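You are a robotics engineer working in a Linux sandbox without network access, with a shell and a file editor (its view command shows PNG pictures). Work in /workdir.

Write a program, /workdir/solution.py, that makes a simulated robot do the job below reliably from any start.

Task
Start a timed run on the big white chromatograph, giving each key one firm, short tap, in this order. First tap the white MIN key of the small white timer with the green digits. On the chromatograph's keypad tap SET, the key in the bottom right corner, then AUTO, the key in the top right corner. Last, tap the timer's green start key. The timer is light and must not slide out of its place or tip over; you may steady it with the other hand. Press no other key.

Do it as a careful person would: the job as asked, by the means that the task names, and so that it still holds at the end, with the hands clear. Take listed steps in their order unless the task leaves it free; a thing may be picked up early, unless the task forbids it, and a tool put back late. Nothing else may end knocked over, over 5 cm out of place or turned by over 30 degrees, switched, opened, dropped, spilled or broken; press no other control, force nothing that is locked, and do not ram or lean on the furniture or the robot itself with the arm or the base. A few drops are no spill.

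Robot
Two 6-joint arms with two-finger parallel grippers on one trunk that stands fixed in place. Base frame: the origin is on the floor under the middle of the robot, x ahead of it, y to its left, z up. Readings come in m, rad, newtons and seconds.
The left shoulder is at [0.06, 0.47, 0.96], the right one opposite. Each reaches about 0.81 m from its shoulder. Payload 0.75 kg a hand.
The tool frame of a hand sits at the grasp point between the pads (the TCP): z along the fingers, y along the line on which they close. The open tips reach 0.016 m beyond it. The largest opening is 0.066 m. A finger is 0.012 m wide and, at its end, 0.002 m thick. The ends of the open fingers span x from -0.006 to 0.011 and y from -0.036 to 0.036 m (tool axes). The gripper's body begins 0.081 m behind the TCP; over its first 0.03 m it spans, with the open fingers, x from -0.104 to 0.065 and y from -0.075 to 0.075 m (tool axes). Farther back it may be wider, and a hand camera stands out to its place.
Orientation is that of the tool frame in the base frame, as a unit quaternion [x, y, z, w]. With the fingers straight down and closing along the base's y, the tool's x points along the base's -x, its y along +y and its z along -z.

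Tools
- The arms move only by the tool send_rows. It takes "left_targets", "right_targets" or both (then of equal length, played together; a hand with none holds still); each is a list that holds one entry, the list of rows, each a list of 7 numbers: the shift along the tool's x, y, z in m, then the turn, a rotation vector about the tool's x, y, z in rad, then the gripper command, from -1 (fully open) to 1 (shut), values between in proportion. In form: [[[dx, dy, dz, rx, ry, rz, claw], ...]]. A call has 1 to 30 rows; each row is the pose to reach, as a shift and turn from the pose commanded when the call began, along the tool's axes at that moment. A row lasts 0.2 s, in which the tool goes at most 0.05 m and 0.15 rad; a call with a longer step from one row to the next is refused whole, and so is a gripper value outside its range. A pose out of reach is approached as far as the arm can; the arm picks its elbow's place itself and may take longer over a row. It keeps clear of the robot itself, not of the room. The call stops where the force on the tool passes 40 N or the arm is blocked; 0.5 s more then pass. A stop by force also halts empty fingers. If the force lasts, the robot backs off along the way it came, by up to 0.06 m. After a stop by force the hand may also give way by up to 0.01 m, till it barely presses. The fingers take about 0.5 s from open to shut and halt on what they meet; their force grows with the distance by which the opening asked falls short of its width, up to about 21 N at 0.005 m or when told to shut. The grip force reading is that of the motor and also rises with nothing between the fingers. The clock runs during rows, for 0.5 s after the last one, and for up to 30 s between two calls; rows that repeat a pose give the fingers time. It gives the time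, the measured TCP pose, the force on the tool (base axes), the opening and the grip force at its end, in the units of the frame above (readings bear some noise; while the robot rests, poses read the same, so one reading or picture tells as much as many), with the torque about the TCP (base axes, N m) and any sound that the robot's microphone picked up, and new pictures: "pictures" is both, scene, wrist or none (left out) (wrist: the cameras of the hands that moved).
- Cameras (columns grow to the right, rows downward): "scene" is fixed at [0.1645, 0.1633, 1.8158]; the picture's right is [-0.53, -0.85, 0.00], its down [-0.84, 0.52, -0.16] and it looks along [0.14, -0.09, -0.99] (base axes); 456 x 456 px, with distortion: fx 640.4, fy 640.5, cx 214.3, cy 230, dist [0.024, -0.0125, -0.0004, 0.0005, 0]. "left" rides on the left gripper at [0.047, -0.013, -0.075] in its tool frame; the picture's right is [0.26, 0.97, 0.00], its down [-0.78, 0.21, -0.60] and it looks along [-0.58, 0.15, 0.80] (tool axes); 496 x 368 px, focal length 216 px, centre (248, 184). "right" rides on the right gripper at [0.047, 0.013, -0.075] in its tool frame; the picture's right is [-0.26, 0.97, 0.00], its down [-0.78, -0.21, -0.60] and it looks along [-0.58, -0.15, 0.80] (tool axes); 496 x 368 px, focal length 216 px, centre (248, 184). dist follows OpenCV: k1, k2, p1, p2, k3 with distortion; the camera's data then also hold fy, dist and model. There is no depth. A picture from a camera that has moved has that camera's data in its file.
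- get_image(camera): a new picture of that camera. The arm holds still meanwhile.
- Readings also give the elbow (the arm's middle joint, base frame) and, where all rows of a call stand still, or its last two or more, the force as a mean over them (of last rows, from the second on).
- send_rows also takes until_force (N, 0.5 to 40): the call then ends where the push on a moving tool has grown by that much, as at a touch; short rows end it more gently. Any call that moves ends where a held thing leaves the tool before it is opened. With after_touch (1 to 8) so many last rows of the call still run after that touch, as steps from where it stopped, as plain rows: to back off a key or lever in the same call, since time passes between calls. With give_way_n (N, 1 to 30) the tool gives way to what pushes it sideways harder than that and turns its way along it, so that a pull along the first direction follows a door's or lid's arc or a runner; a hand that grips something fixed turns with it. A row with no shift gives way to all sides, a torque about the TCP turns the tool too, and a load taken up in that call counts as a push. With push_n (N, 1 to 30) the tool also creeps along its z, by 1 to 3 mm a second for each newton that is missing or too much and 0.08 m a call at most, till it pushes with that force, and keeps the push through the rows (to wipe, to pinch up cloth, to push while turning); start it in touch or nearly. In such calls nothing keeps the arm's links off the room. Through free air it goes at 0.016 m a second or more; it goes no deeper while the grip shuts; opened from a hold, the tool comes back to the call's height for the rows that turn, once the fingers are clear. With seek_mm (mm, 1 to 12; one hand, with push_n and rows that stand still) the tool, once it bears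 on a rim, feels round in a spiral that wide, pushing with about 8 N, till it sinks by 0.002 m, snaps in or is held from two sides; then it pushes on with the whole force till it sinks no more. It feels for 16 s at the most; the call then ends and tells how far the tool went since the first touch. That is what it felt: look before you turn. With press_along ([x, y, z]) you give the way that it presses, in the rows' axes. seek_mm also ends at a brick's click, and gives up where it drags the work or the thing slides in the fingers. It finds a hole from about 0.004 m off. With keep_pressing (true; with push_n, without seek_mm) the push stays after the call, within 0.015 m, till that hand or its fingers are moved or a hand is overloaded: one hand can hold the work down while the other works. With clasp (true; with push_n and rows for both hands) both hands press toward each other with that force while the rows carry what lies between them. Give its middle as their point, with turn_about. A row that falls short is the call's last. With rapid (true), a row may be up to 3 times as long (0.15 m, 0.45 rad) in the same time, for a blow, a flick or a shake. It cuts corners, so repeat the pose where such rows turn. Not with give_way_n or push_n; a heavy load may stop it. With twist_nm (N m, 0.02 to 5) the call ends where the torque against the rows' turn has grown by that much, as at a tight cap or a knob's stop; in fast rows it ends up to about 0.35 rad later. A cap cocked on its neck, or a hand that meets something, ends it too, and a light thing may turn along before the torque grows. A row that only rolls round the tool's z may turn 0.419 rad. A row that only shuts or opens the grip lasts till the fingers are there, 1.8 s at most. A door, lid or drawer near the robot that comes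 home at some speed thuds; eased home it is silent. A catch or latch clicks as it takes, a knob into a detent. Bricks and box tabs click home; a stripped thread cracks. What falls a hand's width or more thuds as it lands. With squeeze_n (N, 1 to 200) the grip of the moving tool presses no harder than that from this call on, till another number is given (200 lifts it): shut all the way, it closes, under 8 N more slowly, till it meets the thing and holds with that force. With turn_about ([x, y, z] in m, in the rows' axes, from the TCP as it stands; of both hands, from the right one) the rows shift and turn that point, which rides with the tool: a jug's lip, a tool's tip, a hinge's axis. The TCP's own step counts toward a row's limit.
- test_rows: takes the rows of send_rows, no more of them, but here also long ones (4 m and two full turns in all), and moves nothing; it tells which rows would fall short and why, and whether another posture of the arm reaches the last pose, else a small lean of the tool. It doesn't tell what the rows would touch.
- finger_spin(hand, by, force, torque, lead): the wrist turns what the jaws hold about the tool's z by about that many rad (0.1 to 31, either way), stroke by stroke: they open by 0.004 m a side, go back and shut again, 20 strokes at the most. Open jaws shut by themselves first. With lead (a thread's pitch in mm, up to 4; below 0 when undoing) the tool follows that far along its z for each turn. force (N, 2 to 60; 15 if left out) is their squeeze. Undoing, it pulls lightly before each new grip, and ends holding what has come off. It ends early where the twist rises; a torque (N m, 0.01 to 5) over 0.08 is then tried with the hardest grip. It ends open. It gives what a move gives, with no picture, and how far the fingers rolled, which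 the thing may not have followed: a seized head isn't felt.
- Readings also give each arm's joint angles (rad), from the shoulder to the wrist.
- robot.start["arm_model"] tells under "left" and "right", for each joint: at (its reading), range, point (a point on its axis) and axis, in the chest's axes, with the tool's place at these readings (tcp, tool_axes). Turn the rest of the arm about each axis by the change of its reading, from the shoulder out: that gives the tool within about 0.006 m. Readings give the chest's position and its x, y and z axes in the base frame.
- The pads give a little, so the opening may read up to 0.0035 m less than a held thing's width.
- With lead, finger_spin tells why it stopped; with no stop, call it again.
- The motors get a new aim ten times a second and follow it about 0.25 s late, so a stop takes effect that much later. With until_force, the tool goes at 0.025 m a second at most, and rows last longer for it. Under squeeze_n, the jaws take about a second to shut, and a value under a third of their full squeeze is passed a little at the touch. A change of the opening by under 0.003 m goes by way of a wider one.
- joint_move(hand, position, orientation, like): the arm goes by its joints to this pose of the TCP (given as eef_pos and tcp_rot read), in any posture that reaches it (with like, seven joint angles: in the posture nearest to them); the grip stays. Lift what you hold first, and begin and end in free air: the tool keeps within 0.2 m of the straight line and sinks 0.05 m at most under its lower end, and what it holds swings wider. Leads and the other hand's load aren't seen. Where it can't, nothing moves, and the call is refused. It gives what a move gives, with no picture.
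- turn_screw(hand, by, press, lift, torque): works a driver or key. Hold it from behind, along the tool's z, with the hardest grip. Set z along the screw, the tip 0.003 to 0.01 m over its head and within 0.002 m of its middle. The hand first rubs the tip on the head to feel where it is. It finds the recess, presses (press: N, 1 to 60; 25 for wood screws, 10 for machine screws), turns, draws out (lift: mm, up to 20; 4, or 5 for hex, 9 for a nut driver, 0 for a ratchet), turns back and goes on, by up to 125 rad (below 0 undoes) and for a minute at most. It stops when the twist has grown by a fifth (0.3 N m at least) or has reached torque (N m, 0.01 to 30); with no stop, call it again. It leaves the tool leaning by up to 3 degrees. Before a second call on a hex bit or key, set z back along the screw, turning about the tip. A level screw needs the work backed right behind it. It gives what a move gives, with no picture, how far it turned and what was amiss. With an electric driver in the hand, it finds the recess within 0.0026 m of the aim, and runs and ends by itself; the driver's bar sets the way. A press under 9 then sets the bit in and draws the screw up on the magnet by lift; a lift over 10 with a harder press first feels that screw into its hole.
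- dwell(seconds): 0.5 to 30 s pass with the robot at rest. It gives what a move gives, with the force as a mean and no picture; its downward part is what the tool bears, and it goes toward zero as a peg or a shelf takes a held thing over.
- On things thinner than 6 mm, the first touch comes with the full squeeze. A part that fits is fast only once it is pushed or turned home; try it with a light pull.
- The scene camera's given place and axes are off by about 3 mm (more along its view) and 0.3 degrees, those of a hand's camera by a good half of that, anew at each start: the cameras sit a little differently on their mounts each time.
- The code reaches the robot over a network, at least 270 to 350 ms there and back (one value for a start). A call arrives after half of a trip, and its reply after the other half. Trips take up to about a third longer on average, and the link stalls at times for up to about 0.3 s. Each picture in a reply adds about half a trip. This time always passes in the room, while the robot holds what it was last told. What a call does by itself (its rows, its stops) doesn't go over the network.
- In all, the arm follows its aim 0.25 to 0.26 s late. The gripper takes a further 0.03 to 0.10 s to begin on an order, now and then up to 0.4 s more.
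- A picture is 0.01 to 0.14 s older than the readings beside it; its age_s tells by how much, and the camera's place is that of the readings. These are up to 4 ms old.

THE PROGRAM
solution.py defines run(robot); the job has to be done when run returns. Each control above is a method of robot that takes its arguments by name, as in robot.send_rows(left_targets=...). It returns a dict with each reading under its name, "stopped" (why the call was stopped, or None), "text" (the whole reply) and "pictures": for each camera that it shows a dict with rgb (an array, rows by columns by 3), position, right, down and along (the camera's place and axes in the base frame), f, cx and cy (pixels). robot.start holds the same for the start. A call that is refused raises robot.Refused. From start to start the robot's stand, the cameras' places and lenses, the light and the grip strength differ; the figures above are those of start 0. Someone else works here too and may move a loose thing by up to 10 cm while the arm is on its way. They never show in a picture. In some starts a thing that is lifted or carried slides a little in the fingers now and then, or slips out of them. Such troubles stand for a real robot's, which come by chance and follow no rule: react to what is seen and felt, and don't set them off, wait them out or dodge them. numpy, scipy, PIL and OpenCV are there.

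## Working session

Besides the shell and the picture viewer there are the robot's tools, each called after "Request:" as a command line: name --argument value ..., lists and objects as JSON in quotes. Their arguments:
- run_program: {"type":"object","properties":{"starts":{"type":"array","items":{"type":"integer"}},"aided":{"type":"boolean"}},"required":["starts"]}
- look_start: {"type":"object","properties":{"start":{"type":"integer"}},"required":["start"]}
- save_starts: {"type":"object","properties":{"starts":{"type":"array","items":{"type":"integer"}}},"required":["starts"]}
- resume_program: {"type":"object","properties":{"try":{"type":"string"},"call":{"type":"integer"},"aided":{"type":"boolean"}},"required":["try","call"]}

Start 0 reads:
time: 0.0
left_eef_pos: [0.3322, 0.3318, 1.1492]
left_tcp_rot: [0.001, 1.0, 0.002, -0.003]
left_contact_force: [-0.1, 0.2, -0.4]
left_wrist_torque: [-0.02, -0.02, 0.02]
left_opening: 0.066
left_grasp_force: 0.1
left_joint angles: [0.469, -0.134, 0.0, 1.422, 0.0, 1.861, 0.468]
left_elbow: [0.0768, 0.462, 1.2651]
right_eef_pos: [0.2852, -0.0552, 1.1214]
right_tcp_rot: [-0.001, 1.0, -0.005, -0.003]
right_contact_force: [-2.1, -2.2, -3.1]
right_wrist_torque: [0.0, 0.0, 0.03]
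right_opening: 0.066
right_grasp_force: 0.1
right_joint angles: [1.073, 0.55, 0.0, 0.548, 0.0, 2.056, 1.072]
right_elbow: [0.1589, -0.288, 1.1849]
chest position: [-0.0, 0.0, 0.96]
chest axes: [[1.0, -0.0002, 0.0], [0.0002, 1.0, 0.0], [0.0, 0.0, 1.0]]
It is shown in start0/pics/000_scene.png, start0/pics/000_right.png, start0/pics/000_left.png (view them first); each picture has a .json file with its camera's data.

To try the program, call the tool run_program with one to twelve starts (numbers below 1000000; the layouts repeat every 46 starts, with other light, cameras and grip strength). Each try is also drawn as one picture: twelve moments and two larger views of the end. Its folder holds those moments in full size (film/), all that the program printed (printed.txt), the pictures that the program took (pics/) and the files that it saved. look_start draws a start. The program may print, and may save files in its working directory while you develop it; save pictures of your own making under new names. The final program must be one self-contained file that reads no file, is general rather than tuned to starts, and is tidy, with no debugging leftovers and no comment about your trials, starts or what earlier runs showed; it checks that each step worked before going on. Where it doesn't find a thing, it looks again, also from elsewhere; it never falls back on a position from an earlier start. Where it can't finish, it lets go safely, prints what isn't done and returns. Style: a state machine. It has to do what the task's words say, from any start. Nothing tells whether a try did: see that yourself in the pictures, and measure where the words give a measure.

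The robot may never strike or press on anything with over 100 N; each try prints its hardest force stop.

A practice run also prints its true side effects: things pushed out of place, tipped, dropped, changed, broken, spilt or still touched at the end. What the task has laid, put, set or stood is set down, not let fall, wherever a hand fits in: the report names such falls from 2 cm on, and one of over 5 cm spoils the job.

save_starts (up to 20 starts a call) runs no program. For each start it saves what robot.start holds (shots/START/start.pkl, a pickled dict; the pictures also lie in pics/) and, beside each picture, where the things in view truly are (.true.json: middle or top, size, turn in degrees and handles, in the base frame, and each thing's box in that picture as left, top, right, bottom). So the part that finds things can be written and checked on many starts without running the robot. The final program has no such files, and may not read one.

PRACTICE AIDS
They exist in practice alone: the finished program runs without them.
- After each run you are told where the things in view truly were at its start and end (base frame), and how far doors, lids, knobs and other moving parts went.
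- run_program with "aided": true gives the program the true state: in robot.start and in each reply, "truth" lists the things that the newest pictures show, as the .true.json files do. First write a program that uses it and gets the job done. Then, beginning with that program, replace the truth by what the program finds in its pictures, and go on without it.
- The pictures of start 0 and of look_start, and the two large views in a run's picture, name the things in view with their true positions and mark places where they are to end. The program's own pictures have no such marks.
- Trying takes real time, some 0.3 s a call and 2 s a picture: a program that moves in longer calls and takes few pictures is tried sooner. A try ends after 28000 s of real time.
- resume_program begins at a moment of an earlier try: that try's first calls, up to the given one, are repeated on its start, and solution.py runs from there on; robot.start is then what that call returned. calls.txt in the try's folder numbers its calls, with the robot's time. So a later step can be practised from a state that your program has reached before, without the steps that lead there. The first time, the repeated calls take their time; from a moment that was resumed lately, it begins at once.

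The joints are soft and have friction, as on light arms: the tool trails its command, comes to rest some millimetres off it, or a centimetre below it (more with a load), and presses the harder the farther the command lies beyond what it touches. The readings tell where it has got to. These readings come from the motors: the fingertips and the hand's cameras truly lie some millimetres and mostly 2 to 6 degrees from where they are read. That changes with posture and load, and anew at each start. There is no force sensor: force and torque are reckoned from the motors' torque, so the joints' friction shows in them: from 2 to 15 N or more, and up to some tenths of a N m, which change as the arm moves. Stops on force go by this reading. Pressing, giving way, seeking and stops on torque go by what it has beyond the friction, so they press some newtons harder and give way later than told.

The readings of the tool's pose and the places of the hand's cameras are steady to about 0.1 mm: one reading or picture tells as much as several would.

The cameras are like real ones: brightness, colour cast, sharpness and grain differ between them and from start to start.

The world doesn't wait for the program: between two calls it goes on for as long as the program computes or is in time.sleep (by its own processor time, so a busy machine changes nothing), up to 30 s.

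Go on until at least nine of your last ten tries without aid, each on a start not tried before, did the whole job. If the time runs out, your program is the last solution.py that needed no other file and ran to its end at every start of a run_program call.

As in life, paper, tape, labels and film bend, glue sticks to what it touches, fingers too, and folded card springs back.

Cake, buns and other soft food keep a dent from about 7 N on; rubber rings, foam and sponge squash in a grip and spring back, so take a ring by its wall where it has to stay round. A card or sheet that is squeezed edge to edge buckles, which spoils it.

```bash
cd /workdir; ls -laR . | head -50; cat start0/pics/*.json; nproc; free -g
```

```text
.:
total 16
drwxr-xr-x  4 agent agent 4096 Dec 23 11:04 .
drwxr-xr-x 22 root  root  4096 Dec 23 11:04 ..
drwxr-xr-x  2 agent agent 4096 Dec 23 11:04 pics
drwxr-xr-x  3 agent agent 4096 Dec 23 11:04 start0

./pics:
total 8
drwxr-xr-x 2 agent agent 4096 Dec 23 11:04 .
drwxr-xr-x 4 agent agent 4096 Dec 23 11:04 ..

./start0:
total 12
drwxr-xr-x 3 agent agent 4096 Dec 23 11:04 .
drwxr-xr-x 4 agent agent 4096 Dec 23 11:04 ..
drwxr-xr-x 2 agent agent 4096 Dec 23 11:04 pics

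./start0/pics:
total 832
drwxr-xr-x 2 agent agent   4096 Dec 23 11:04 .
drwxr-xr-x 3 agent agent   4096 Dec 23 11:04 ..
-rw-r--r-- 1 agent agent    197 Jan  1  1970 000_left.json
-rw-r--r-- 1 agent agent 239312 Jan  1  1970 000_left.png
-rw-r--r-- 1 agent agent    201 Jan  1  1970 000_right.json
-rw-r--r-- 1 agent agent 298175 Jan  1  1970 000_right.png
-rw-r--r-- 1 agent agent    277 Jan  1  1970 000_scene.json
-rw-r--r-- 1 agent agent 288901 Jan  1  1970 000_scene.png
{"position": [0.2856, 0.3185, 1.2243], "right": [-0.2529, 0.9675, 0.0059], "down": [0.7806, 0.2005, 0.592], "along": [0.5715, 0.1544, -0.8059], "f": 216.4, "cx": 248.0, "cy": 184.0, "age_s": 0.125}{"position": [0.2386, -0.0415, 1.1968], "right": [0.2563, 0.9665, -0.0123], "down": [0.7798, -0.1993, 0.5935], "along": [0.5712, -0.1618, -0.8047], "f": 216.4, "cx": 248.0, "cy": 184.0, "age_s": 0.112}{"position": [0.1645, 0.1633, 1.8158], "right": [-0.5306, -0.8476, 0.0], "down": [-0.8365, 0.5236, -0.1618], "along": [0.1372, -0.0859, -0.9868], "f": 640.4, "cx": 214.3, "cy": 230.0, "fy": 640.5, "dist": [0.024, -0.0125, -0.0004, 0.0005, 0], "model": "radial", "age_s": 0.109}2
               total        used        free      shared  buff/cache   available
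Mem:               3           0           3           0           0           3
Swap:              0           0           0
```

View /workdir/start0/pics/000_scene.png

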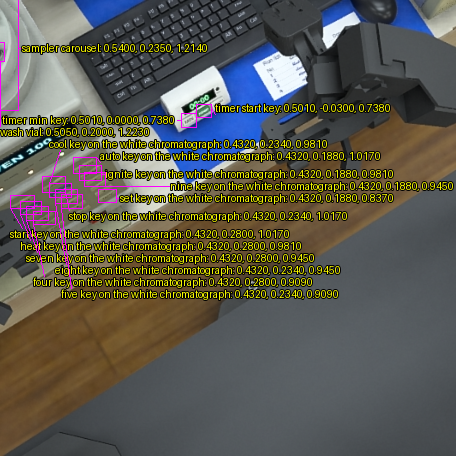

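View /workdir/start0/pics/000_right.png

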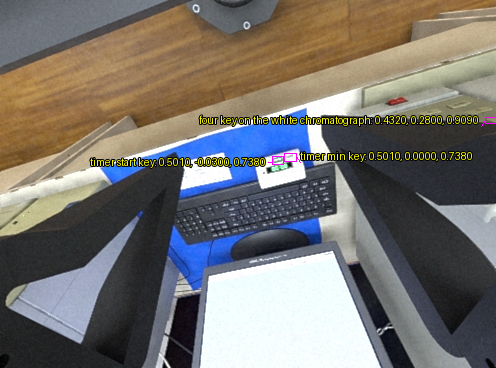

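View /workdir/start0/pics/000_left.png

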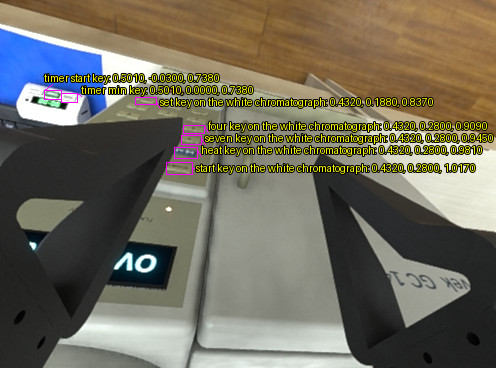

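Request:
save_starts --starts '[0,1,2,3,4,5,6,7,8,9,10,11,12,13,14,15,16,17,18,19]'

```text
shots/0: start.pkl, pics/000_scene.true.json, pics/000_right.true.json, pics/000_left.true.json
shots/1: start.pkl, pics/000_scene.true.json, pics/000_right.true.json, pics/000_left.true.json
shots/2: start.pkl, pics/000_scene.true.json, pics/000_right.true.json, pics/000_left.true.json
shots/3: start.pkl, pics/000_scene.true.json, pics/000_right.true.json, pics/000_left.true.json
shots/4: start.pkl, pics/000_scene.true.json, pics/000_right.true.json, pics/000_left.true.json
shots/5: start.pkl, pics/000_scene.true.json, pics/000_right.true.json, pics/000_left.true.json
shots/6: start.pkl, pics/000_scene.true.json, pics/000_right.true.json, pics/000_left.true.json
shots/7: start.pkl, pics/000_scene.true.json, pics/000_right.true.json, pics/000_left.true.json
shots/8: start.pkl, pics/000_scene.true.json, pics/000_right.true.json, pics/000_left.true.json
shots/9: start.pkl, pics/000_scene.true.json, pics/000_right.true.json, pics/000_left.true.json
shots/10: start.pkl, pics/000_scene.true.json, pics/000_right.true.json, pics/000_left.true.json
shots/11: start.pkl, pics/000_scene.true.json, pics/000_right.true.json, pics/000_left.true.json
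shots/12: start.pkl, pics/000_scene.true.json, pics/000_right.true.json, pics/000_left.true.json
shots/13: start.pkl, pics/000_scene.true.json, pics/000_right.true.json, pics/000_left.true.json
shots/14: start.pkl, pics/000_scene.true.json, pics/000_right.true.json, pics/000_left.true.json
shots/15: start.pkl, pics/000_scene.true.json, pics/000_right.true.json, pics/000_left.true.json
shots/16: start.pkl, pics/000_scene.true.json, pics/000_right.true.json, pics/000_left.true.json
shots/17: start.pkl, pics/000_scene.true.json, pics/000_right.true.json, pics/000_left.true.json
shots/18: start.pkl, pics/000_scene.true.json, pics/000_right.true.json, pics/000_left.true.json
shots/19: start.pkl, pics/000_scene.true.json, pics/000_right.true.json, pics/000_left.true.json
```

Request:
look_start --start 1

```text
time: 0.0
left_eef_pos: [0.2951, 0.1965, 1.1234]
left_tcp_rot: [0.001, 1.0, 0.004, -0.003]
left_contact_force: [-0.4, -1.4, 0.3]
left_wrist_torque: [0.0, 0.01, -0.06]
left_opening: 0.0659
left_grasp_force: 0.1
left_joint angles: [0.86, 0.035, 0.0, 1.318, 0.0, 1.801, 0.859]
left_elbow: [0.1053, 0.417, 1.2578]
right_eef_pos: [0.2778, -0.0842, 1.1221]
right_tcp_rot: [-0.001, 1.0, -0.005, -0.003]
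right_contact_force: [0.7, 0.4, 0.7]
right_wrist_torque: [-0.06, 0.05, 0.0]
right_opening: 0.0659
right_grasp_force: 0.1
right_joint angles: [1.056, 0.368, 0.0, 0.85, 0.0, 1.936, 1.054]
right_elbow: [0.1399, -0.3269, 1.218]
chest position: [0.0001, 0.0, 0.9598]
chest axes: [[1.0, 0.0, 0.0], [0.0, 1.0, 0.0], [0.0, 0.0, 1.0]]
pictures: runs/002_start1/pics/000_scene.png, runs/002_start1/pics/000_right.png, runs/002_start1/pics/000_left.png
```

```bash
cd /workdir; cat shots/0/pics/000_scene.true.json; echo; python3 -c "
import pickle
d=pickle.load(open('shots/0/start.pkl','rb'))
for k,v in d.items():
    if k=='pictures':
        for c,p in v.items(): print(c,{a:(b.shape if hasattr(b,'shape') else b) for a,b in p.items()})
    else: print(k,repr(v))
"; python3 -V; pip list 2>/dev/null; which gcc g++ cc
```

```text
{"time_s": 0.0, "things": [{"name": "timer min key", "centre": [0.501, 0.0, 0.738], "handles": [[0.499, 0.0, 0.739]], "moves": "slides", "axis": [0.8, 0.0, -0.6], "now": -0.0, "shut_open": [0.0, 0.002], "box": [181, 113, 196, 127]}, {"name": "set key on the white chromatograph", "centre": [0.432, 0.188, 0.837], "handles": [[0.431, 0.188, 0.837]], "moves": "slides", "axis": [1.0, 0.0, 0.0], "now": -0.0, "shut_open": [0.0, 0.002], "box": [98, 189, 116, 202]}, {"name": "auto key on the white chromatograph", "centre": [0.432, 0.188, 1.017], "handles": [[0.431, 0.188, 1.017]], "moves": "slides", "axis": [1.0, 0.0, 0.0], "now": -0.0, "shut_open": [0.0, 0.002], "box": [73, 157, 96, 173]}, {"name": "timer start key", "centre": [0.501, -0.03, 0.738], "handles": [[0.499, -0.03, 0.739]], "moves": "slides", "axis": [0.8, 0.0, -0.6], "now": -0.0, "shut_open": [0.0, 0.002], "box": [196, 104, 211, 117]}, {"name": "start key on the white chromatograph", "centre": [0.432, 0.28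, 1.017], "handles": [[0.431, 0.28, 1.017]], "moves": "slides", "axis": [1.0, 0.0, 0.0], "now": -0.0, "shut_open": [0.0, 0.002], "box": [10, 195, 34, 208]}, {"name": "stop key on the white chromatograph", "centre": [0.432, 0.234, 1.017], "handles": [[0.431, 0.234, 1.017]], "moves": "slides", "axis": [1.0, 0.0, 0.0], "now": -0.0, "shut_open": [0.0, 0.002], "box": [42, 176, 65, 192]}, {"name": "heat key on the white chromatograph", "centre": [0.432, 0.28, 0.981], "handles": [[0.431, 0.28, 0.981]], "moves": "slides", "axis": [1.0, 0.0, 0.0], "now": -0.0, "shut_open": [0.0, 0.002], "box": [20, 201, 41, 214]}, {"name": "cool key on the white chromatograph", "centre": [0.432, 0.234, 0.981], "handles": [[0.431, 0.234, 0.981]], "moves": "slides", "axis": [1.0, 0.0, 0.0], "now": -0.0, "shut_open": [0.0, 0.002], "box": [49, 183, 71, 197]}, {"name": "wash vial", "centre": [0.505, 0.2, 1.223], "size": [0.011, 0.012, 0.032], "yaw": -91.0, "tilt": 0, "foot_top_z": [1.207, 1.239], "box": [-15, 42, 4, 61]}, {"name": "seven key on the white chromatograph", "centre": [0.432, 0.28, 0.945], "handles": [[0.431, 0.28, 0.945]], "moves": "slides", "axis": [1.0, 0.0, 0.0], "now": -0.0, "shut_open": [0.0, 0.002], "box": [26, 206, 48, 220]}, {"name": "sampler carousel", "centre": [0.54, 0.235, 1.214], "moves": "turns", "axis": [0.0, 0.0, 1.0], "pivot": [0.54, 0.235, 1.205], "now": 0.0, "shut_open": [0.0, 360.0], "box": [-29, -12, 18, 110]}, {"name": "ignite key on the white chromatograph", "centre": [0.432, 0.188, 0.981], "handles": [[0.431, 0.188, 0.981]], "moves": "slides", "axis": [1.0, 0.0, 0.0], "now": -0.0, "shut_open": [0.0, 0.002], "box": [79, 165, 101, 180]}, {"name": "eight key on the white chromatograph", "centre": [0.432, 0.234, 0.945], "handles": [[0.431, 0.234, 0.945]], "moves": "slides",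 "axis": [1.0, 0.0, 0.0], "now": -0.0, "shut_open": [0.0, 0.002], "box": [55, 189, 77, 203]}, {"name": "four key on the white chromatograph", "centre": [0.432, 0.28, 0.909], "handles": [[0.431, 0.28, 0.909]], "moves": "slides", "axis": [1.0, 0.0, 0.0], "now": -0.0, "shut_open": [0.0, 0.002], "box": [33, 211, 55, 224]}, {"name": "nine key on the white chromatograph", "centre": [0.432, 0.188, 0.945], "handles": [[0.431, 0.188, 0.945]], "moves": "slides", "axis": [1.0, 0.0, 0.0], "now": -0.0, "shut_open": [0.0, 0.002], "box": [84, 172, 105, 186]}, {"name": "five key on the white chromatograph", "centre": [0.432, 0.234, 0.909], "handles": [[0.431, 0.234, 0.909]], "moves": "slides", "axis": [1.0, 0.0, 0.0], "now": -0.0, "shut_open": [0.0, 0.002], "box": [61, 194, 82, 208]}]}
stopped None
text 'time: 0.0\nleft_eef_pos: [0.3322, 0.3318, 1.1492]\nleft_tcp_rot: [0.001, 1.0, 0.002, -0.003]\nleft_contact_force: [-0.1, 0.2, -0.4]\nleft_wrist_torque: [-0.02, -0.02, 0.02]\nleft_opening: 0.066\nleft_grasp_force: 0.1\nleft_joint angles: [0.469, -0.134, 0.0, 1.422, 0.0, 1.861, 0.468]\nleft_elbow: [0.0768, 0.462, 1.2651]\nright_eef_pos: [0.2852, -0.0552, 1.1214]\nright_tcp_rot: [-0.001, 1.0, -0.005, -0.003]\nright_contact_force: [-2.1, -2.2, -3.1]\nright_wrist_torque: [0.0, 0.0, 0.03]\nright_opening: 0.066\nright_grasp_force: 0.1\nright_joint angles: [1.073, 0.55, 0.0, 0.548, 0.0, 2.056, 1.072]\nright_elbow: [0.1589, -0.288, 1.1849]\nchest position: [-0.0, 0.0, 0.96]\nchest axes: [[1.0, -0.0002, 0.0], [0.0002, 1.0, 0.0], [0.0, 0.0, 1.0]]'
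time 0.0
left_eef_pos [0.3322, 0.3318, 1.1492]
left_tcp_rot [0.001, 1.0, 0.002, -0.003]
left_contact_force [-0.1, 0.2, -0.4]
left_wrist_torque [-0.02, -0.02, 0.02]
left_opening 0.066
left_grasp_force 0.1
left_joint angles [0.469, -0.134, 0.0, 1.422, 0.0, 1.861, 0.468]
left_elbow [0.0768, 0.462, 1.2651]
right_eef_pos [0.2852, -0.0552, 1.1214]
right_tcp_rot [-0.001, 1.0, -0.005, -0.003]
right_contact_force [-2.1, -2.2, -3.1]
right_wrist_torque [0.0, 0.0, 0.03]
right_opening 0.066
right_grasp_force 0.1
right_joint angles [1.073, 0.55, 0.0, 0.548, 0.0, 2.056, 1.072]
right_elbow [0.1589, -0.288, 1.1849]
chest position [-0.0, 0.0, 0.96]
chest axes [[1.0, -0.0002, 0.0], [0.0002, 1.0, 0.0], [0.0, 0.0, 1.0]]
scene {'position': (3,), 'right': (3,), 'down': (3,), 'along': (3,), 'f': 640.4, 'cx': 214.3, 'cy': 230.0, 'fy': 640.5, 'dist': (5,), 'model': 'radial', 'age_s': 0.109, 'rgb': (456, 456, 3)}
right {'position': (3,), 'right': (3,), 'down': (3,), 'along': (3,), 'f': 216.4, 'cx': 248.0, 'cy': 184.0, 'age_s': 0.112, 'rgb': (368, 496, 3)}
left {'position': (3,), 'right': (3,), 'down': (3,), 'along': (3,), 'f': 216.4, 'cx': 248.0, 'cy': 184.0, 'age_s': 0.125, 'rgb': (368, 496, 3)}
arm_model {'left': {'at': [0.46967, -0.13474, 0.0, 1.42332, -0.00017, 1.86104, 0.4674], 'range': [[-3.05433, 3.05433], [-1.81514, 1.22173], [0.0, 0.0], [0.03491, 3.10669], [-3.05433, 3.05433], [-1.8326, 2.19911], [-3.05433, 3.05433]], 'point': [[0.06, 0.47, -0.048], [0.06, 0.47, 0.0], [0.06, 0.47, 0.0], [0.0767, 0.4615, 0.3053], [0.248, 0.3746, 0.361], [0.3336, 0.3311, 0.3888], [0.3329, 0.3315, 0.2841]], 'axis': [[0.0, 0.0, -1.0], [0.4526, 0.8917, 0.0], [0.0, 0.0, 0.0], [0.4526, 0.8917, 0.0], [-0.8565, 0.4347, -0.2785], [0.4525, 0.8918, 0.0002], [0.0071, -0.0039, 1.0]], 'slides': [False, False, False, False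, False, False, False], 'tcp': [0.3323, 0.3319, 0.1891], 'tool_axes': [[-1.0, 0.0014, 0.0063], [0.0014, 1.0, 0.0038], [-0.0063, 0.0039, -1.0]]}, 'right': {'at': [1.07408, 0.5496, 0.0, 0.54873, 0.00017, 2.05635, 1.07198], 'range': [[-3.05433, 3.05433], [-1.81514, 1.22173], [0.0, 0.0], [0.03491, 3.10669], [-3.05433, 3.05433], [-1.8326, 2.19911], [-3.05433, 3.05433]], 'point': [[0.06, -0.47, -0.0481], [0.06, -0.47, 0.0], [0.06, -0.47, 0.0], [0.1589, -0.2876, 0.2247], [0.2437, -0.131, 0.3157], [0.2862, -0.0527, 0.3613], [0.2855, -0.0539, 0.2565]], 'axis': [[0.0, 0.0, 1.0], [-0.8792, 0.4765, 0.0], [0.0, 0.0, 0.0], [-0.8792, 0.4765, 0.0], [0.4243, 0.7828, 0.4551], [-0.8792, 0.4764, 0.0002], [-0.0064, -0.0113, -0.9999]], 'slides': [False, False, False, False, False, False, False], 'tcp': [0.285, -0.055, 0.1615], 'tool_axes': [[-1.0, -0.0013, 0.0056], [-0.0014, 0.9999, -0.0113], [-0.0056, -0.0113, -0.9999]]}}
Python 3.13.15which: no gcc in (/usr/local/sbin:/usr/local/bin:/usr/sbin:/usr/bin:/sbin:/bin)
which: no g++ in (/usr/local/sbin:/usr/local/bin:/usr/sbin:/usr/bin:/sbin:/bin)
which: no cc in (/usr/local/sbin:/usr/local/bin:/usr/sbin:/usr/bin:/sbin:/bin)
```

```bash
cd /workdir; mkdir -p tmp; cat > mont.py <<'E'
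import pickle,numpy as np,cv2,sys
def mont(ims,n,out):
    h=max(i.shape[0] for i in ims);w=max(i.shape[1] for i in ims)
    M=np.zeros((h*((len(ims)+n-1)//n),w*n,3),np.uint8)
    for k,i in enumerate(ims):
        if i.ndim==2:i=np.dstack([i]*3)
        M[k//n*h:k//n*h+i.shape[0],k%n*w:k%n*w+i.shape[1]]=i
    cv2.imwrite(out,M[...,::-1])
if __name__=='__main__':
  for cam in ['scene','left','right']:
    ims=[pickle.load(open(f'shots/{s}/start.pkl','rb'))['pictures'][cam]['rgb'] for s in range(12)]
    mont(ims,4,f'tmp/m_{cam}.png')
E
python3 mont.py
```

```text
(no output)
```

View /workdir/tmp/m_scene.png

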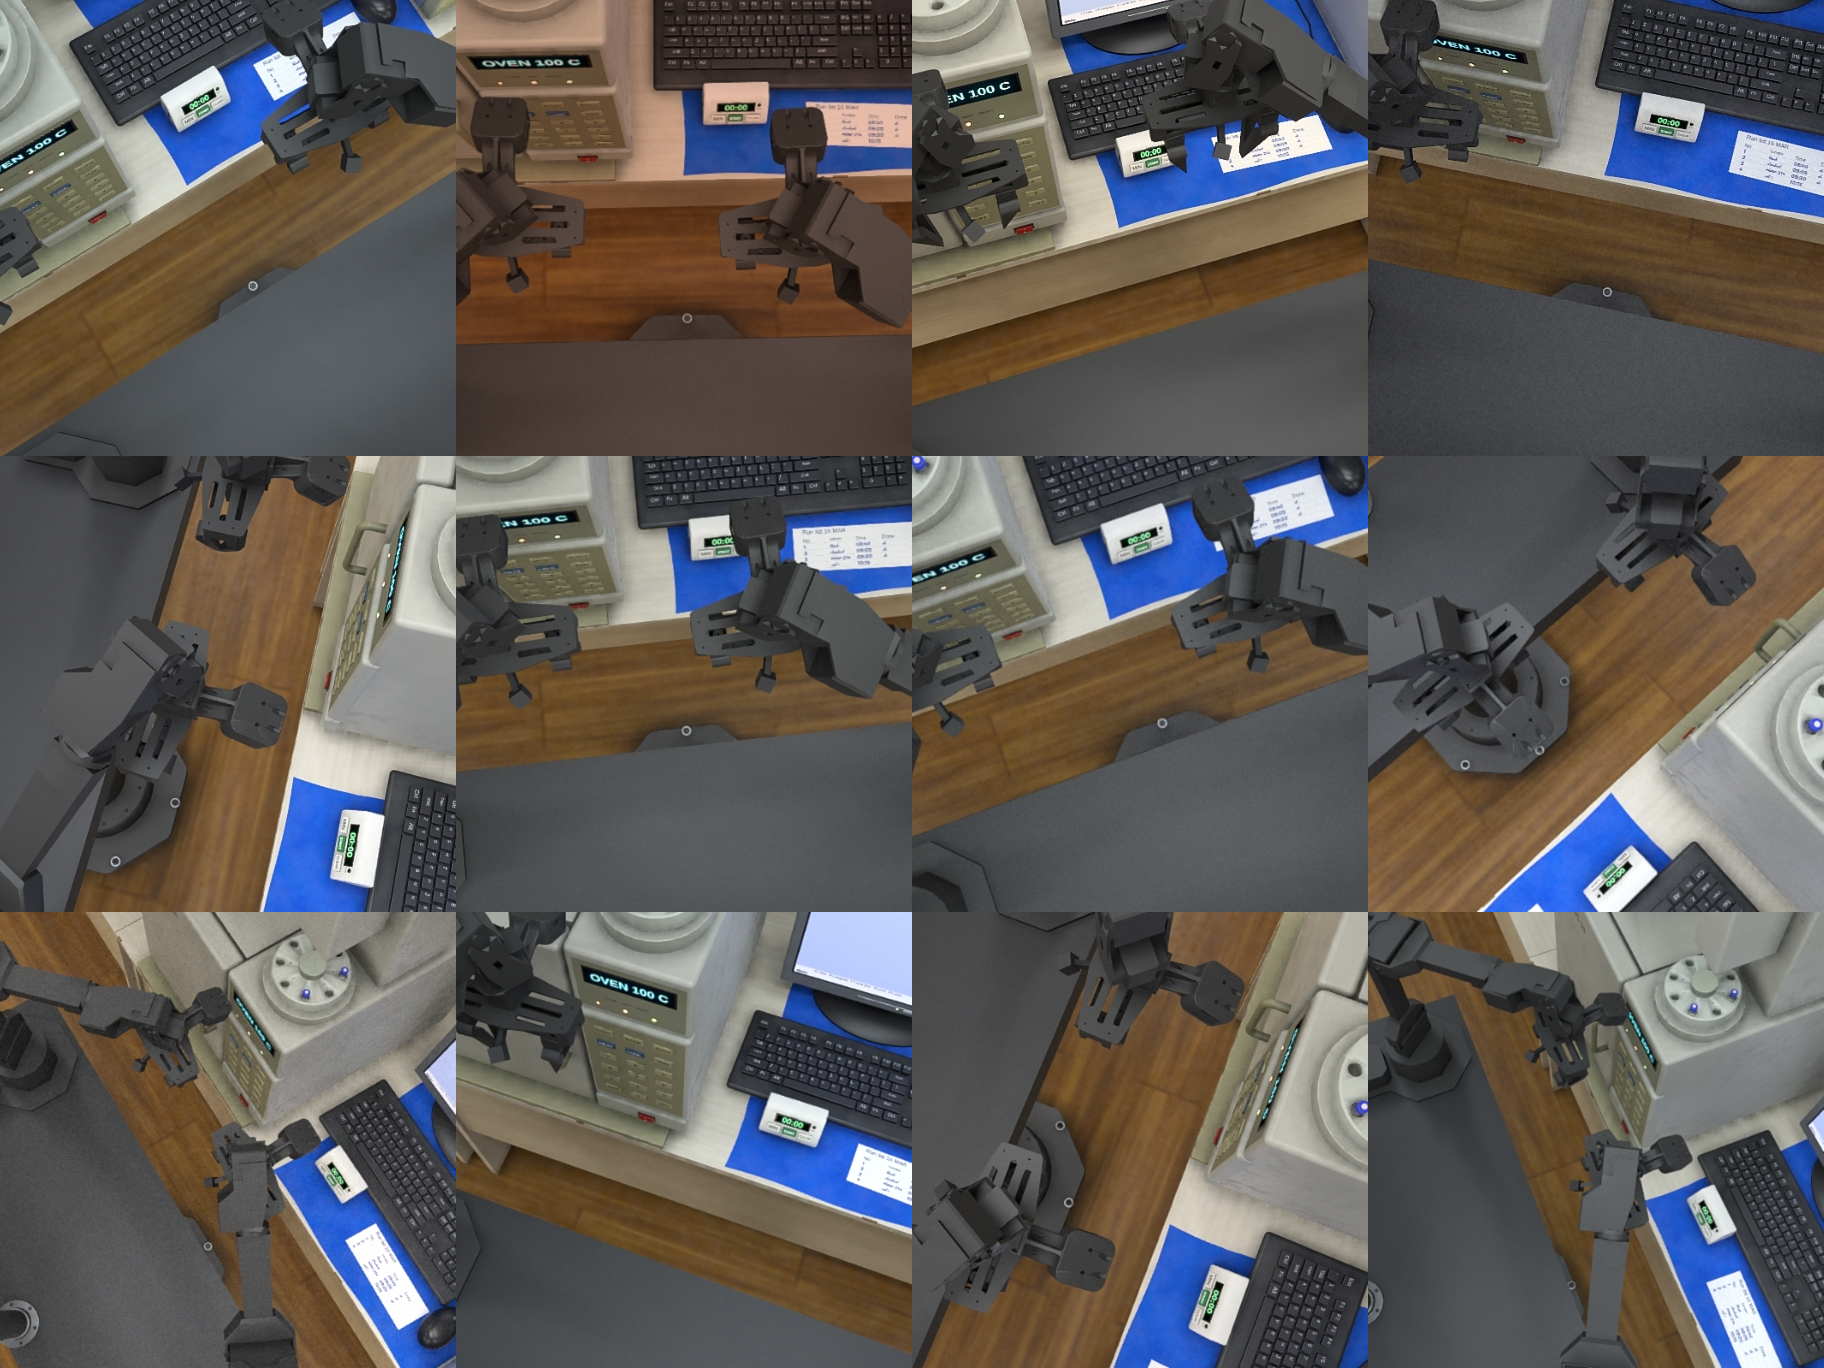

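```bash
cd /workdir; cat > tr.py <<'E'
import json,pickle,numpy as np,glob,sys
np.set_printoptions(precision=3,suppress=True,linewidth=200)
names=set()
for s in range(20):
    T={}
    for f in glob.glob(f'shots/{s}/pics/*.true.json'):
        for t in json.load(open(f))['things']: T[t['name']]=t
    names|=set(T)
    d=pickle.load(open(f'shots/{s}/start.pkl','rb'))
    g=lambda n:(T[n]['centre'],T[n].get('axis')) if n in T else None
    print(s,'min',g('timer min key'),'start',g('timer start key'),'set',g('set key on the white chromatograph'),'auto',g('auto key on the white chromatograph'))
    p=d['pictures']
    print('   L',d['left_eef_pos'],'R',d['right_eef_pos'],'chest',d['chest position'],'sc',p['scene']['position'],p['scene']['f'],p['scene']['rgb'].shape,p['scene'].get('model'),'l',p['left']['f'],p['left']['rgb'].shape,p['left'].get('dist'),'r',p['right']['f'],p['right'].get('dist'), d['arm_model']['left']['point'][1])
print(names)
E
python3 tr.py; python3 -c "
import cv2,scipy,numpy;print(cv2.__version__,scipy.__version__,numpy.__version__)"
```

```text
0 min ([0.501, 0.0, 0.738], [0.8, 0.0, -0.6]) start ([0.501, -0.03, 0.738], [0.8, 0.0, -0.6]) set ([0.432, 0.188, 0.837], [1.0, 0.0, 0.0]) auto ([0.432, 0.188, 1.017], [1.0, 0.0, 0.0])
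   L [0.3322, 0.3318, 1.1492] R [0.2852, -0.0552, 1.1214] chest [-0.0, 0.0, 0.96] sc [0.165 0.163 1.816] 640.4 (456, 456, 3) radial l 216.4 (368, 496, 3) None r 216.4 None [0.06, 0.47, 0.0]
1 min ([0.551, -0.05, 0.738], [0.8, 0.0, -0.6]) start ([0.551, -0.08, 0.738], [0.8, 0.0, -0.6]) set ([0.482, 0.138, 0.837], [1.0, 0.0, 0.0]) auto ([0.482, 0.138, 1.017], [1.0, 0.0, 0.0])
   L [0.2951, 0.1965, 1.1234] R [0.2778, -0.0842, 1.1221] chest [0.0001, 0.0, 0.9598] sc [0.202 0.039 1.807] 640.4 (456, 456, 3) radial l 216.4 (368, 496, 3) None r 216.4 None [0.06, 0.47, 0.0]
2 min ([0.501, -0.05, 0.738], [0.8, 0.0, -0.6]) start ([0.501, -0.08, 0.738], [0.8, 0.0, -0.6]) set ([0.432, 0.138, 0.837], [1.0, 0.0, 0.0]) auto ([0.432, 0.138, 1.017], [1.0, 0.0, 0.0])
   L [0.2816, 0.2154, 1.1238] R [0.2853, -0.0523, 1.1206] chest [0.0002, 0.0, 0.9601] sc [-0.036  0.14   1.75 ] 640.4 (456, 456, 3) radial l 216.4 (368, 496, 3) None r 216.4 None [0.06, 0.47, 0.0]
3 min ([0.501, 0.0, 0.738], [0.8, 0.0, -0.6]) start ([0.501, -0.03, 0.738], [0.8, 0.0, -0.6]) set ([0.432, 0.188, 0.837], [1.0, 0.0, 0.0]) auto ([0.432, 0.188, 1.017], [1.0, 0.0, 0.0])
   L [0.3254, 0.2627, 1.123] R [0.3007, -0.4702, 1.1584] chest [0.0001, 0.0, 0.96] sc [0.187 0.051 1.838] 640.4 (456, 456, 3) radial l 216.4 (368, 496, 3) None r 216.4 None [0.06, 0.47, 0.0]
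4 min ([0.551, -0.05, 0.738], [0.8, 0.0, -0.6]) start ([0.551, -0.08, 0.738], [0.8, 0.0, -0.6]) set ([0.482, 0.138, 0.837], [1.0, 0.0, 0.0]) auto ([0.482, 0.138, 1.017], [1.0, 0.0, 0.0])
   L [0.2897, 0.2039, 1.1227] R [0.2871, -0.0453, 1.1211] chest [-0.0, -0.0001, 0.9599] sc [ 0.374 -0.196  1.781] 640.4 (456, 456, 3) radial l 216.4 (368, 496, 3) None r 216.4 None [0.06, 0.47, 0.0]
5 min ([0.501, -0.05, 0.738], [0.8, 0.0, -0.6]) start ([0.501, -0.08, 0.738], [0.8, 0.0, -0.6]) set ([0.432, 0.138, 0.837], [1.0, 0.0, 0.0]) auto ([0.432, 0.138, 1.017], [1.0, 0.0, 0.0])
   L [0.2954, 0.1966, 1.1228] R [0.2834, -0.0605, 1.1216] chest [0.0, -0.0, 0.9601] sc [0.184 0.049 1.81 ] 640.4 (456, 456, 3) radial l 216.4 (368, 496, 3) None r 216.4 None [0.06, 0.47, 0.0]
6 min ([0.501, 0.0, 0.738], [0.8, 0.0, -0.6]) start ([0.501, -0.03, 0.738], [0.8, 0.0, -0.6]) set ([0.432, 0.188, 0.837], [1.0, 0.0, 0.0]) auto ([0.432, 0.188, 1.017], [1.0, 0.0, 0.0])
   L [0.32, 0.2698, 1.1227] R [0.2859, -0.0524, 1.1212] chest [-0.0, 0.0001, 0.96] sc [0.199 0.11  1.81 ] 640.4 (456, 456, 3) radial l 216.4 (368, 496, 3) None r 216.4 None [0.06, 0.47, 0.0]
7 min ([0.551, -0.05, 0.738], [0.8, 0.0, -0.6]) start ([0.551, -0.08, 0.738], [0.8, 0.0, -0.6]) set ([0.482, 0.138, 0.837], [1.0, 0.0, 0.0]) auto ([0.482, 0.138, 1.017], [1.0, 0.0, 0.0])
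   L [0.2984, 0.1917, 1.1229] R [0.2852, -0.0539, 1.1207] chest [0.0001, 0.0001, 0.9599] sc [ 0.488 -0.076  1.794] 612.0 (456, 456, 3) radial l 216.4 (368, 496, 3) None r 216.4 None [0.06, 0.47, 0.0]
8 min ([0.501, -0.05, 0.738], [0.8, 0.0, -0.6]) start ([0.501, -0.08, 0.738], [0.8, 0.0, -0.6]) set ([0.432, 0.138, 0.837], [1.0, 0.0, 0.0]) auto ([0.432, 0.138, 1.017], [1.0, 0.0, 0.0])
   L [0.2825, 0.2138, 1.1232] R [0.2874, -0.0425, 1.1208] chest [0.0001, -0.0001, 0.9601] sc [ 0.145 -0.171  2.14 ] 640.4 (456, 456, 3) radial l 216.4 (368, 496, 3) None r 216.4 None [0.06, 0.47, 0.0]
9 min ([0.501, 0.0, 0.738], [0.8, 0.0, -0.6]) start ([0.501, -0.03, 0.738], [0.8, 0.0, -0.6]) set ([0.432, 0.188, 0.837], [1.0, 0.0, 0.0]) auto ([0.432, 0.188, 1.017], [1.0, 0.0, 0.0])
   L [0.2919, 0.2999, 1.1846] R [0.3006, -0.47, 1.1584] chest [0.0, 0.0002, 0.9599] sc [-0.004  0.02   1.818] 640.4 (456, 456, 3) radial l 216.4 (368, 496, 3) None r 216.4 None [0.06, 0.47, 0.0]
10 min ([0.551, -0.05, 0.738], [0.8, 0.0, -0.6]) start ([0.551, -0.08, 0.738], [0.8, 0.0, -0.6]) set ([0.482, 0.138, 0.837], [1.0, 0.0, 0.0]) auto ([0.482, 0.138, 1.017], [1.0, 0.0, 0.0])
   L [0.2963, 0.1939, 1.1227] R [0.2819, -0.0712, 1.1213] chest [-0.0001, 0.0, 0.9601] sc [ 0.401 -0.042  1.811] 640.4 (456, 456, 3) radial l 216.4 (368, 496, 3) None r 216.4 None [0.06, 0.47, 0.0]
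11 min ([0.501, -0.05, 0.738], [0.8, 0.0, -0.6]) start ([0.501, -0.08, 0.738], [0.8, 0.0, -0.6]) set ([0.432, 0.138, 0.837], [1.0, 0.0, 0.0]) auto ([0.432, 0.138, 1.017], [1.0, 0.0, 0.0])
   L [0.2969, 0.1941, 1.1227] R [0.284, -0.0606, 1.1213] chest [-0.0002, -0.0002, 0.9599] sc [ 0.132 -0.308  2.103] 640.4 (456, 456, 3) radial l 216.4 (368, 496, 3) None r 216.4 None [0.06, 0.47, 0.0]
12 min ([0.501, 0.0, 0.738], [0.8, 0.0, -0.6]) start ([0.501, -0.03, 0.738], [0.8, 0.0, -0.6]) set None auto ([0.432, 0.188, 1.017], [1.0, 0.0, 0.0])
   L [0.2932, 0.2991, 1.1889] R [0.3003, -0.4704, 1.1587] chest [0.0, 0.0001, 0.96] sc [0.37  0.078 1.86 ] 640.4 (456, 456, 3) radial l 216.4 (368, 496, 3) None r 216.4 None [0.06, 0.47, 0.0]
13 min ([0.551, -0.05, 0.738], [0.8, 0.0, -0.6]) start ([0.551, -0.08, 0.738], [0.8, 0.0, -0.6]) set ([0.482, 0.138, 0.837], [1.0, 0.0, 0.0]) auto ([0.482, 0.138, 1.017], [1.0, 0.0, 0.0])
   L [0.3068, 0.177, 1.1521] R [0.2794, -0.0797, 1.1213] chest [0.0001, -0.0, 0.9598] sc [ 0.352 -0.046  1.811] 640.4 (456, 456, 3) radial l 216.4 (368, 496, 3) None r 216.4 None [0.06, 0.47, 0.0]
14 min ([0.501, -0.05, 0.738], [0.8, 0.0, -0.6]) start ([0.501, -0.08, 0.738], [0.8, 0.0, -0.6]) set ([0.432, 0.138, 0.837], [1.0, 0.0, 0.0]) auto ([0.432, 0.138, 1.017], [1.0, 0.0, 0.0])
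   L [0.3083, 0.1746, 1.1465] R [0.3005, -0.47, 1.1587] chest [-0.0001, -0.0, 0.9599] sc [-0.043 -0.137  1.791] 414.1 (456, 456, 3) radial l 216.4 (368, 496, 3) None r 216.4 None [0.06, 0.47, 0.0]
15 min ([0.501, 0.0, 0.738], [0.8, 0.0, -0.6]) start ([0.501, -0.03, 0.738], [0.8, 0.0, -0.6]) set ([0.432, 0.188, 0.837], [1.0, 0.0, 0.0]) auto ([0.432, 0.188, 1.017], [1.0, 0.0, 0.0])
   L [0.3321, 0.2936, 1.1231] R [0.3005, -0.4699, 1.1586] chest [-0.0001, 0.0001, 0.9598] sc [0.265 0.219 1.807] 640.4 (456, 456, 3) radial l 216.4 (368, 496, 3) None r 216.4 None [0.06, 0.47, 0.0]
16 min ([0.551, -0.05, 0.738], [0.8, 0.0, -0.6]) start ([0.551, -0.08, 0.738], [0.8, 0.0, -0.6]) set ([0.482, 0.138, 0.837], [1.0, 0.0, 0.0]) auto ([0.482, 0.138, 1.017], [1.0, 0.0, 0.0])
   L [0.3083, 0.1759, 1.1225] R [0.2822, -0.0686, 1.1213] chest [0.0001, -0.0001, 0.96] sc [ 0.208 -0.153  1.783] 640.4 (456, 456, 3) radial l 216.4 (368, 496, 3) None r 216.4 None [0.06, 0.47, 0.0]
17 min ([0.501, -0.05, 0.738], [0.8, 0.0, -0.6]) start ([0.501, -0.08, 0.738], [0.8, 0.0, -0.6]) set ([0.432, 0.138, 0.837], [1.0, 0.0, 0.0]) auto ([0.432, 0.138, 1.017], [1.0, 0.0, 0.0])
   L [0.3032, 0.1839, 1.123] R [0.2821, -0.0692, 1.1217] chest [-0.0, 0.0, 0.9599] sc [ 0.269 -0.164  1.79 ] 640.4 (456, 456, 3) radial l 216.4 (368, 496, 3) None r 216.4 None [0.06, 0.47, 0.0]
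18 min ([0.501, 0.0, 0.738], [0.8, 0.0, -0.6]) start ([0.501, -0.03, 0.738], [0.8, 0.0, -0.6]) set ([0.432, 0.188, 0.837], [1.0, 0.0, 0.0]) auto ([0.432, 0.188, 1.017], [1.0, 0.0, 0.0])
   L [0.2684, 0.2316, 1.1649] R [0.3006, -0.4705, 1.1583] chest [-0.0001, -0.0001, 0.9599] sc [ 0.239 -0.387  1.826] 640.4 (456, 456, 3) radial l 216.4 (368, 496, 3) None r 216.4 None [0.06, 0.47, 0.0]
19 min ([0.551, -0.05, 0.738], [0.8, 0.0, -0.6]) start ([0.551, -0.08, 0.738], [0.8, 0.0, -0.6]) set ([0.482, 0.138, 0.837], [1.0, 0.0, 0.0]) auto ([0.482, 0.138, 1.017], [1.0, 0.0, 0.0])
   L [0.3157, 0.1617, 1.1218] R [0.2754, -0.0914, 1.1221] chest [0.0002, -0.0, 0.9601] sc [ 0.303 -0.279  1.752] 640.4 (456, 456, 3) radial l 216.4 (368, 496, 3) None r 216.4 None [0.06, 0.47, 0.0]
{'two key on the white chromatograph', 'stop key on the white chromatograph', 'four key on the white chromatograph', 'timer start key', 'auto key on the white chromatograph', 'set key on the white chromatograph', 'eight key on the white chromatograph', 'wash vial', 'sampler carousel', 'timer min key', 'six key on the white chromatograph', 'start key on the white chromatograph', 'ignite key on the white chromatograph', 'nine key on the white chromatograph', 'seven key on the white chromatograph', 'heat key on the white chromatograph', 'cool key on the white chromatograph', 'disc tray', 'five key on the white chromatograph'}
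4.12.0 1.16.1 2.3.5
```

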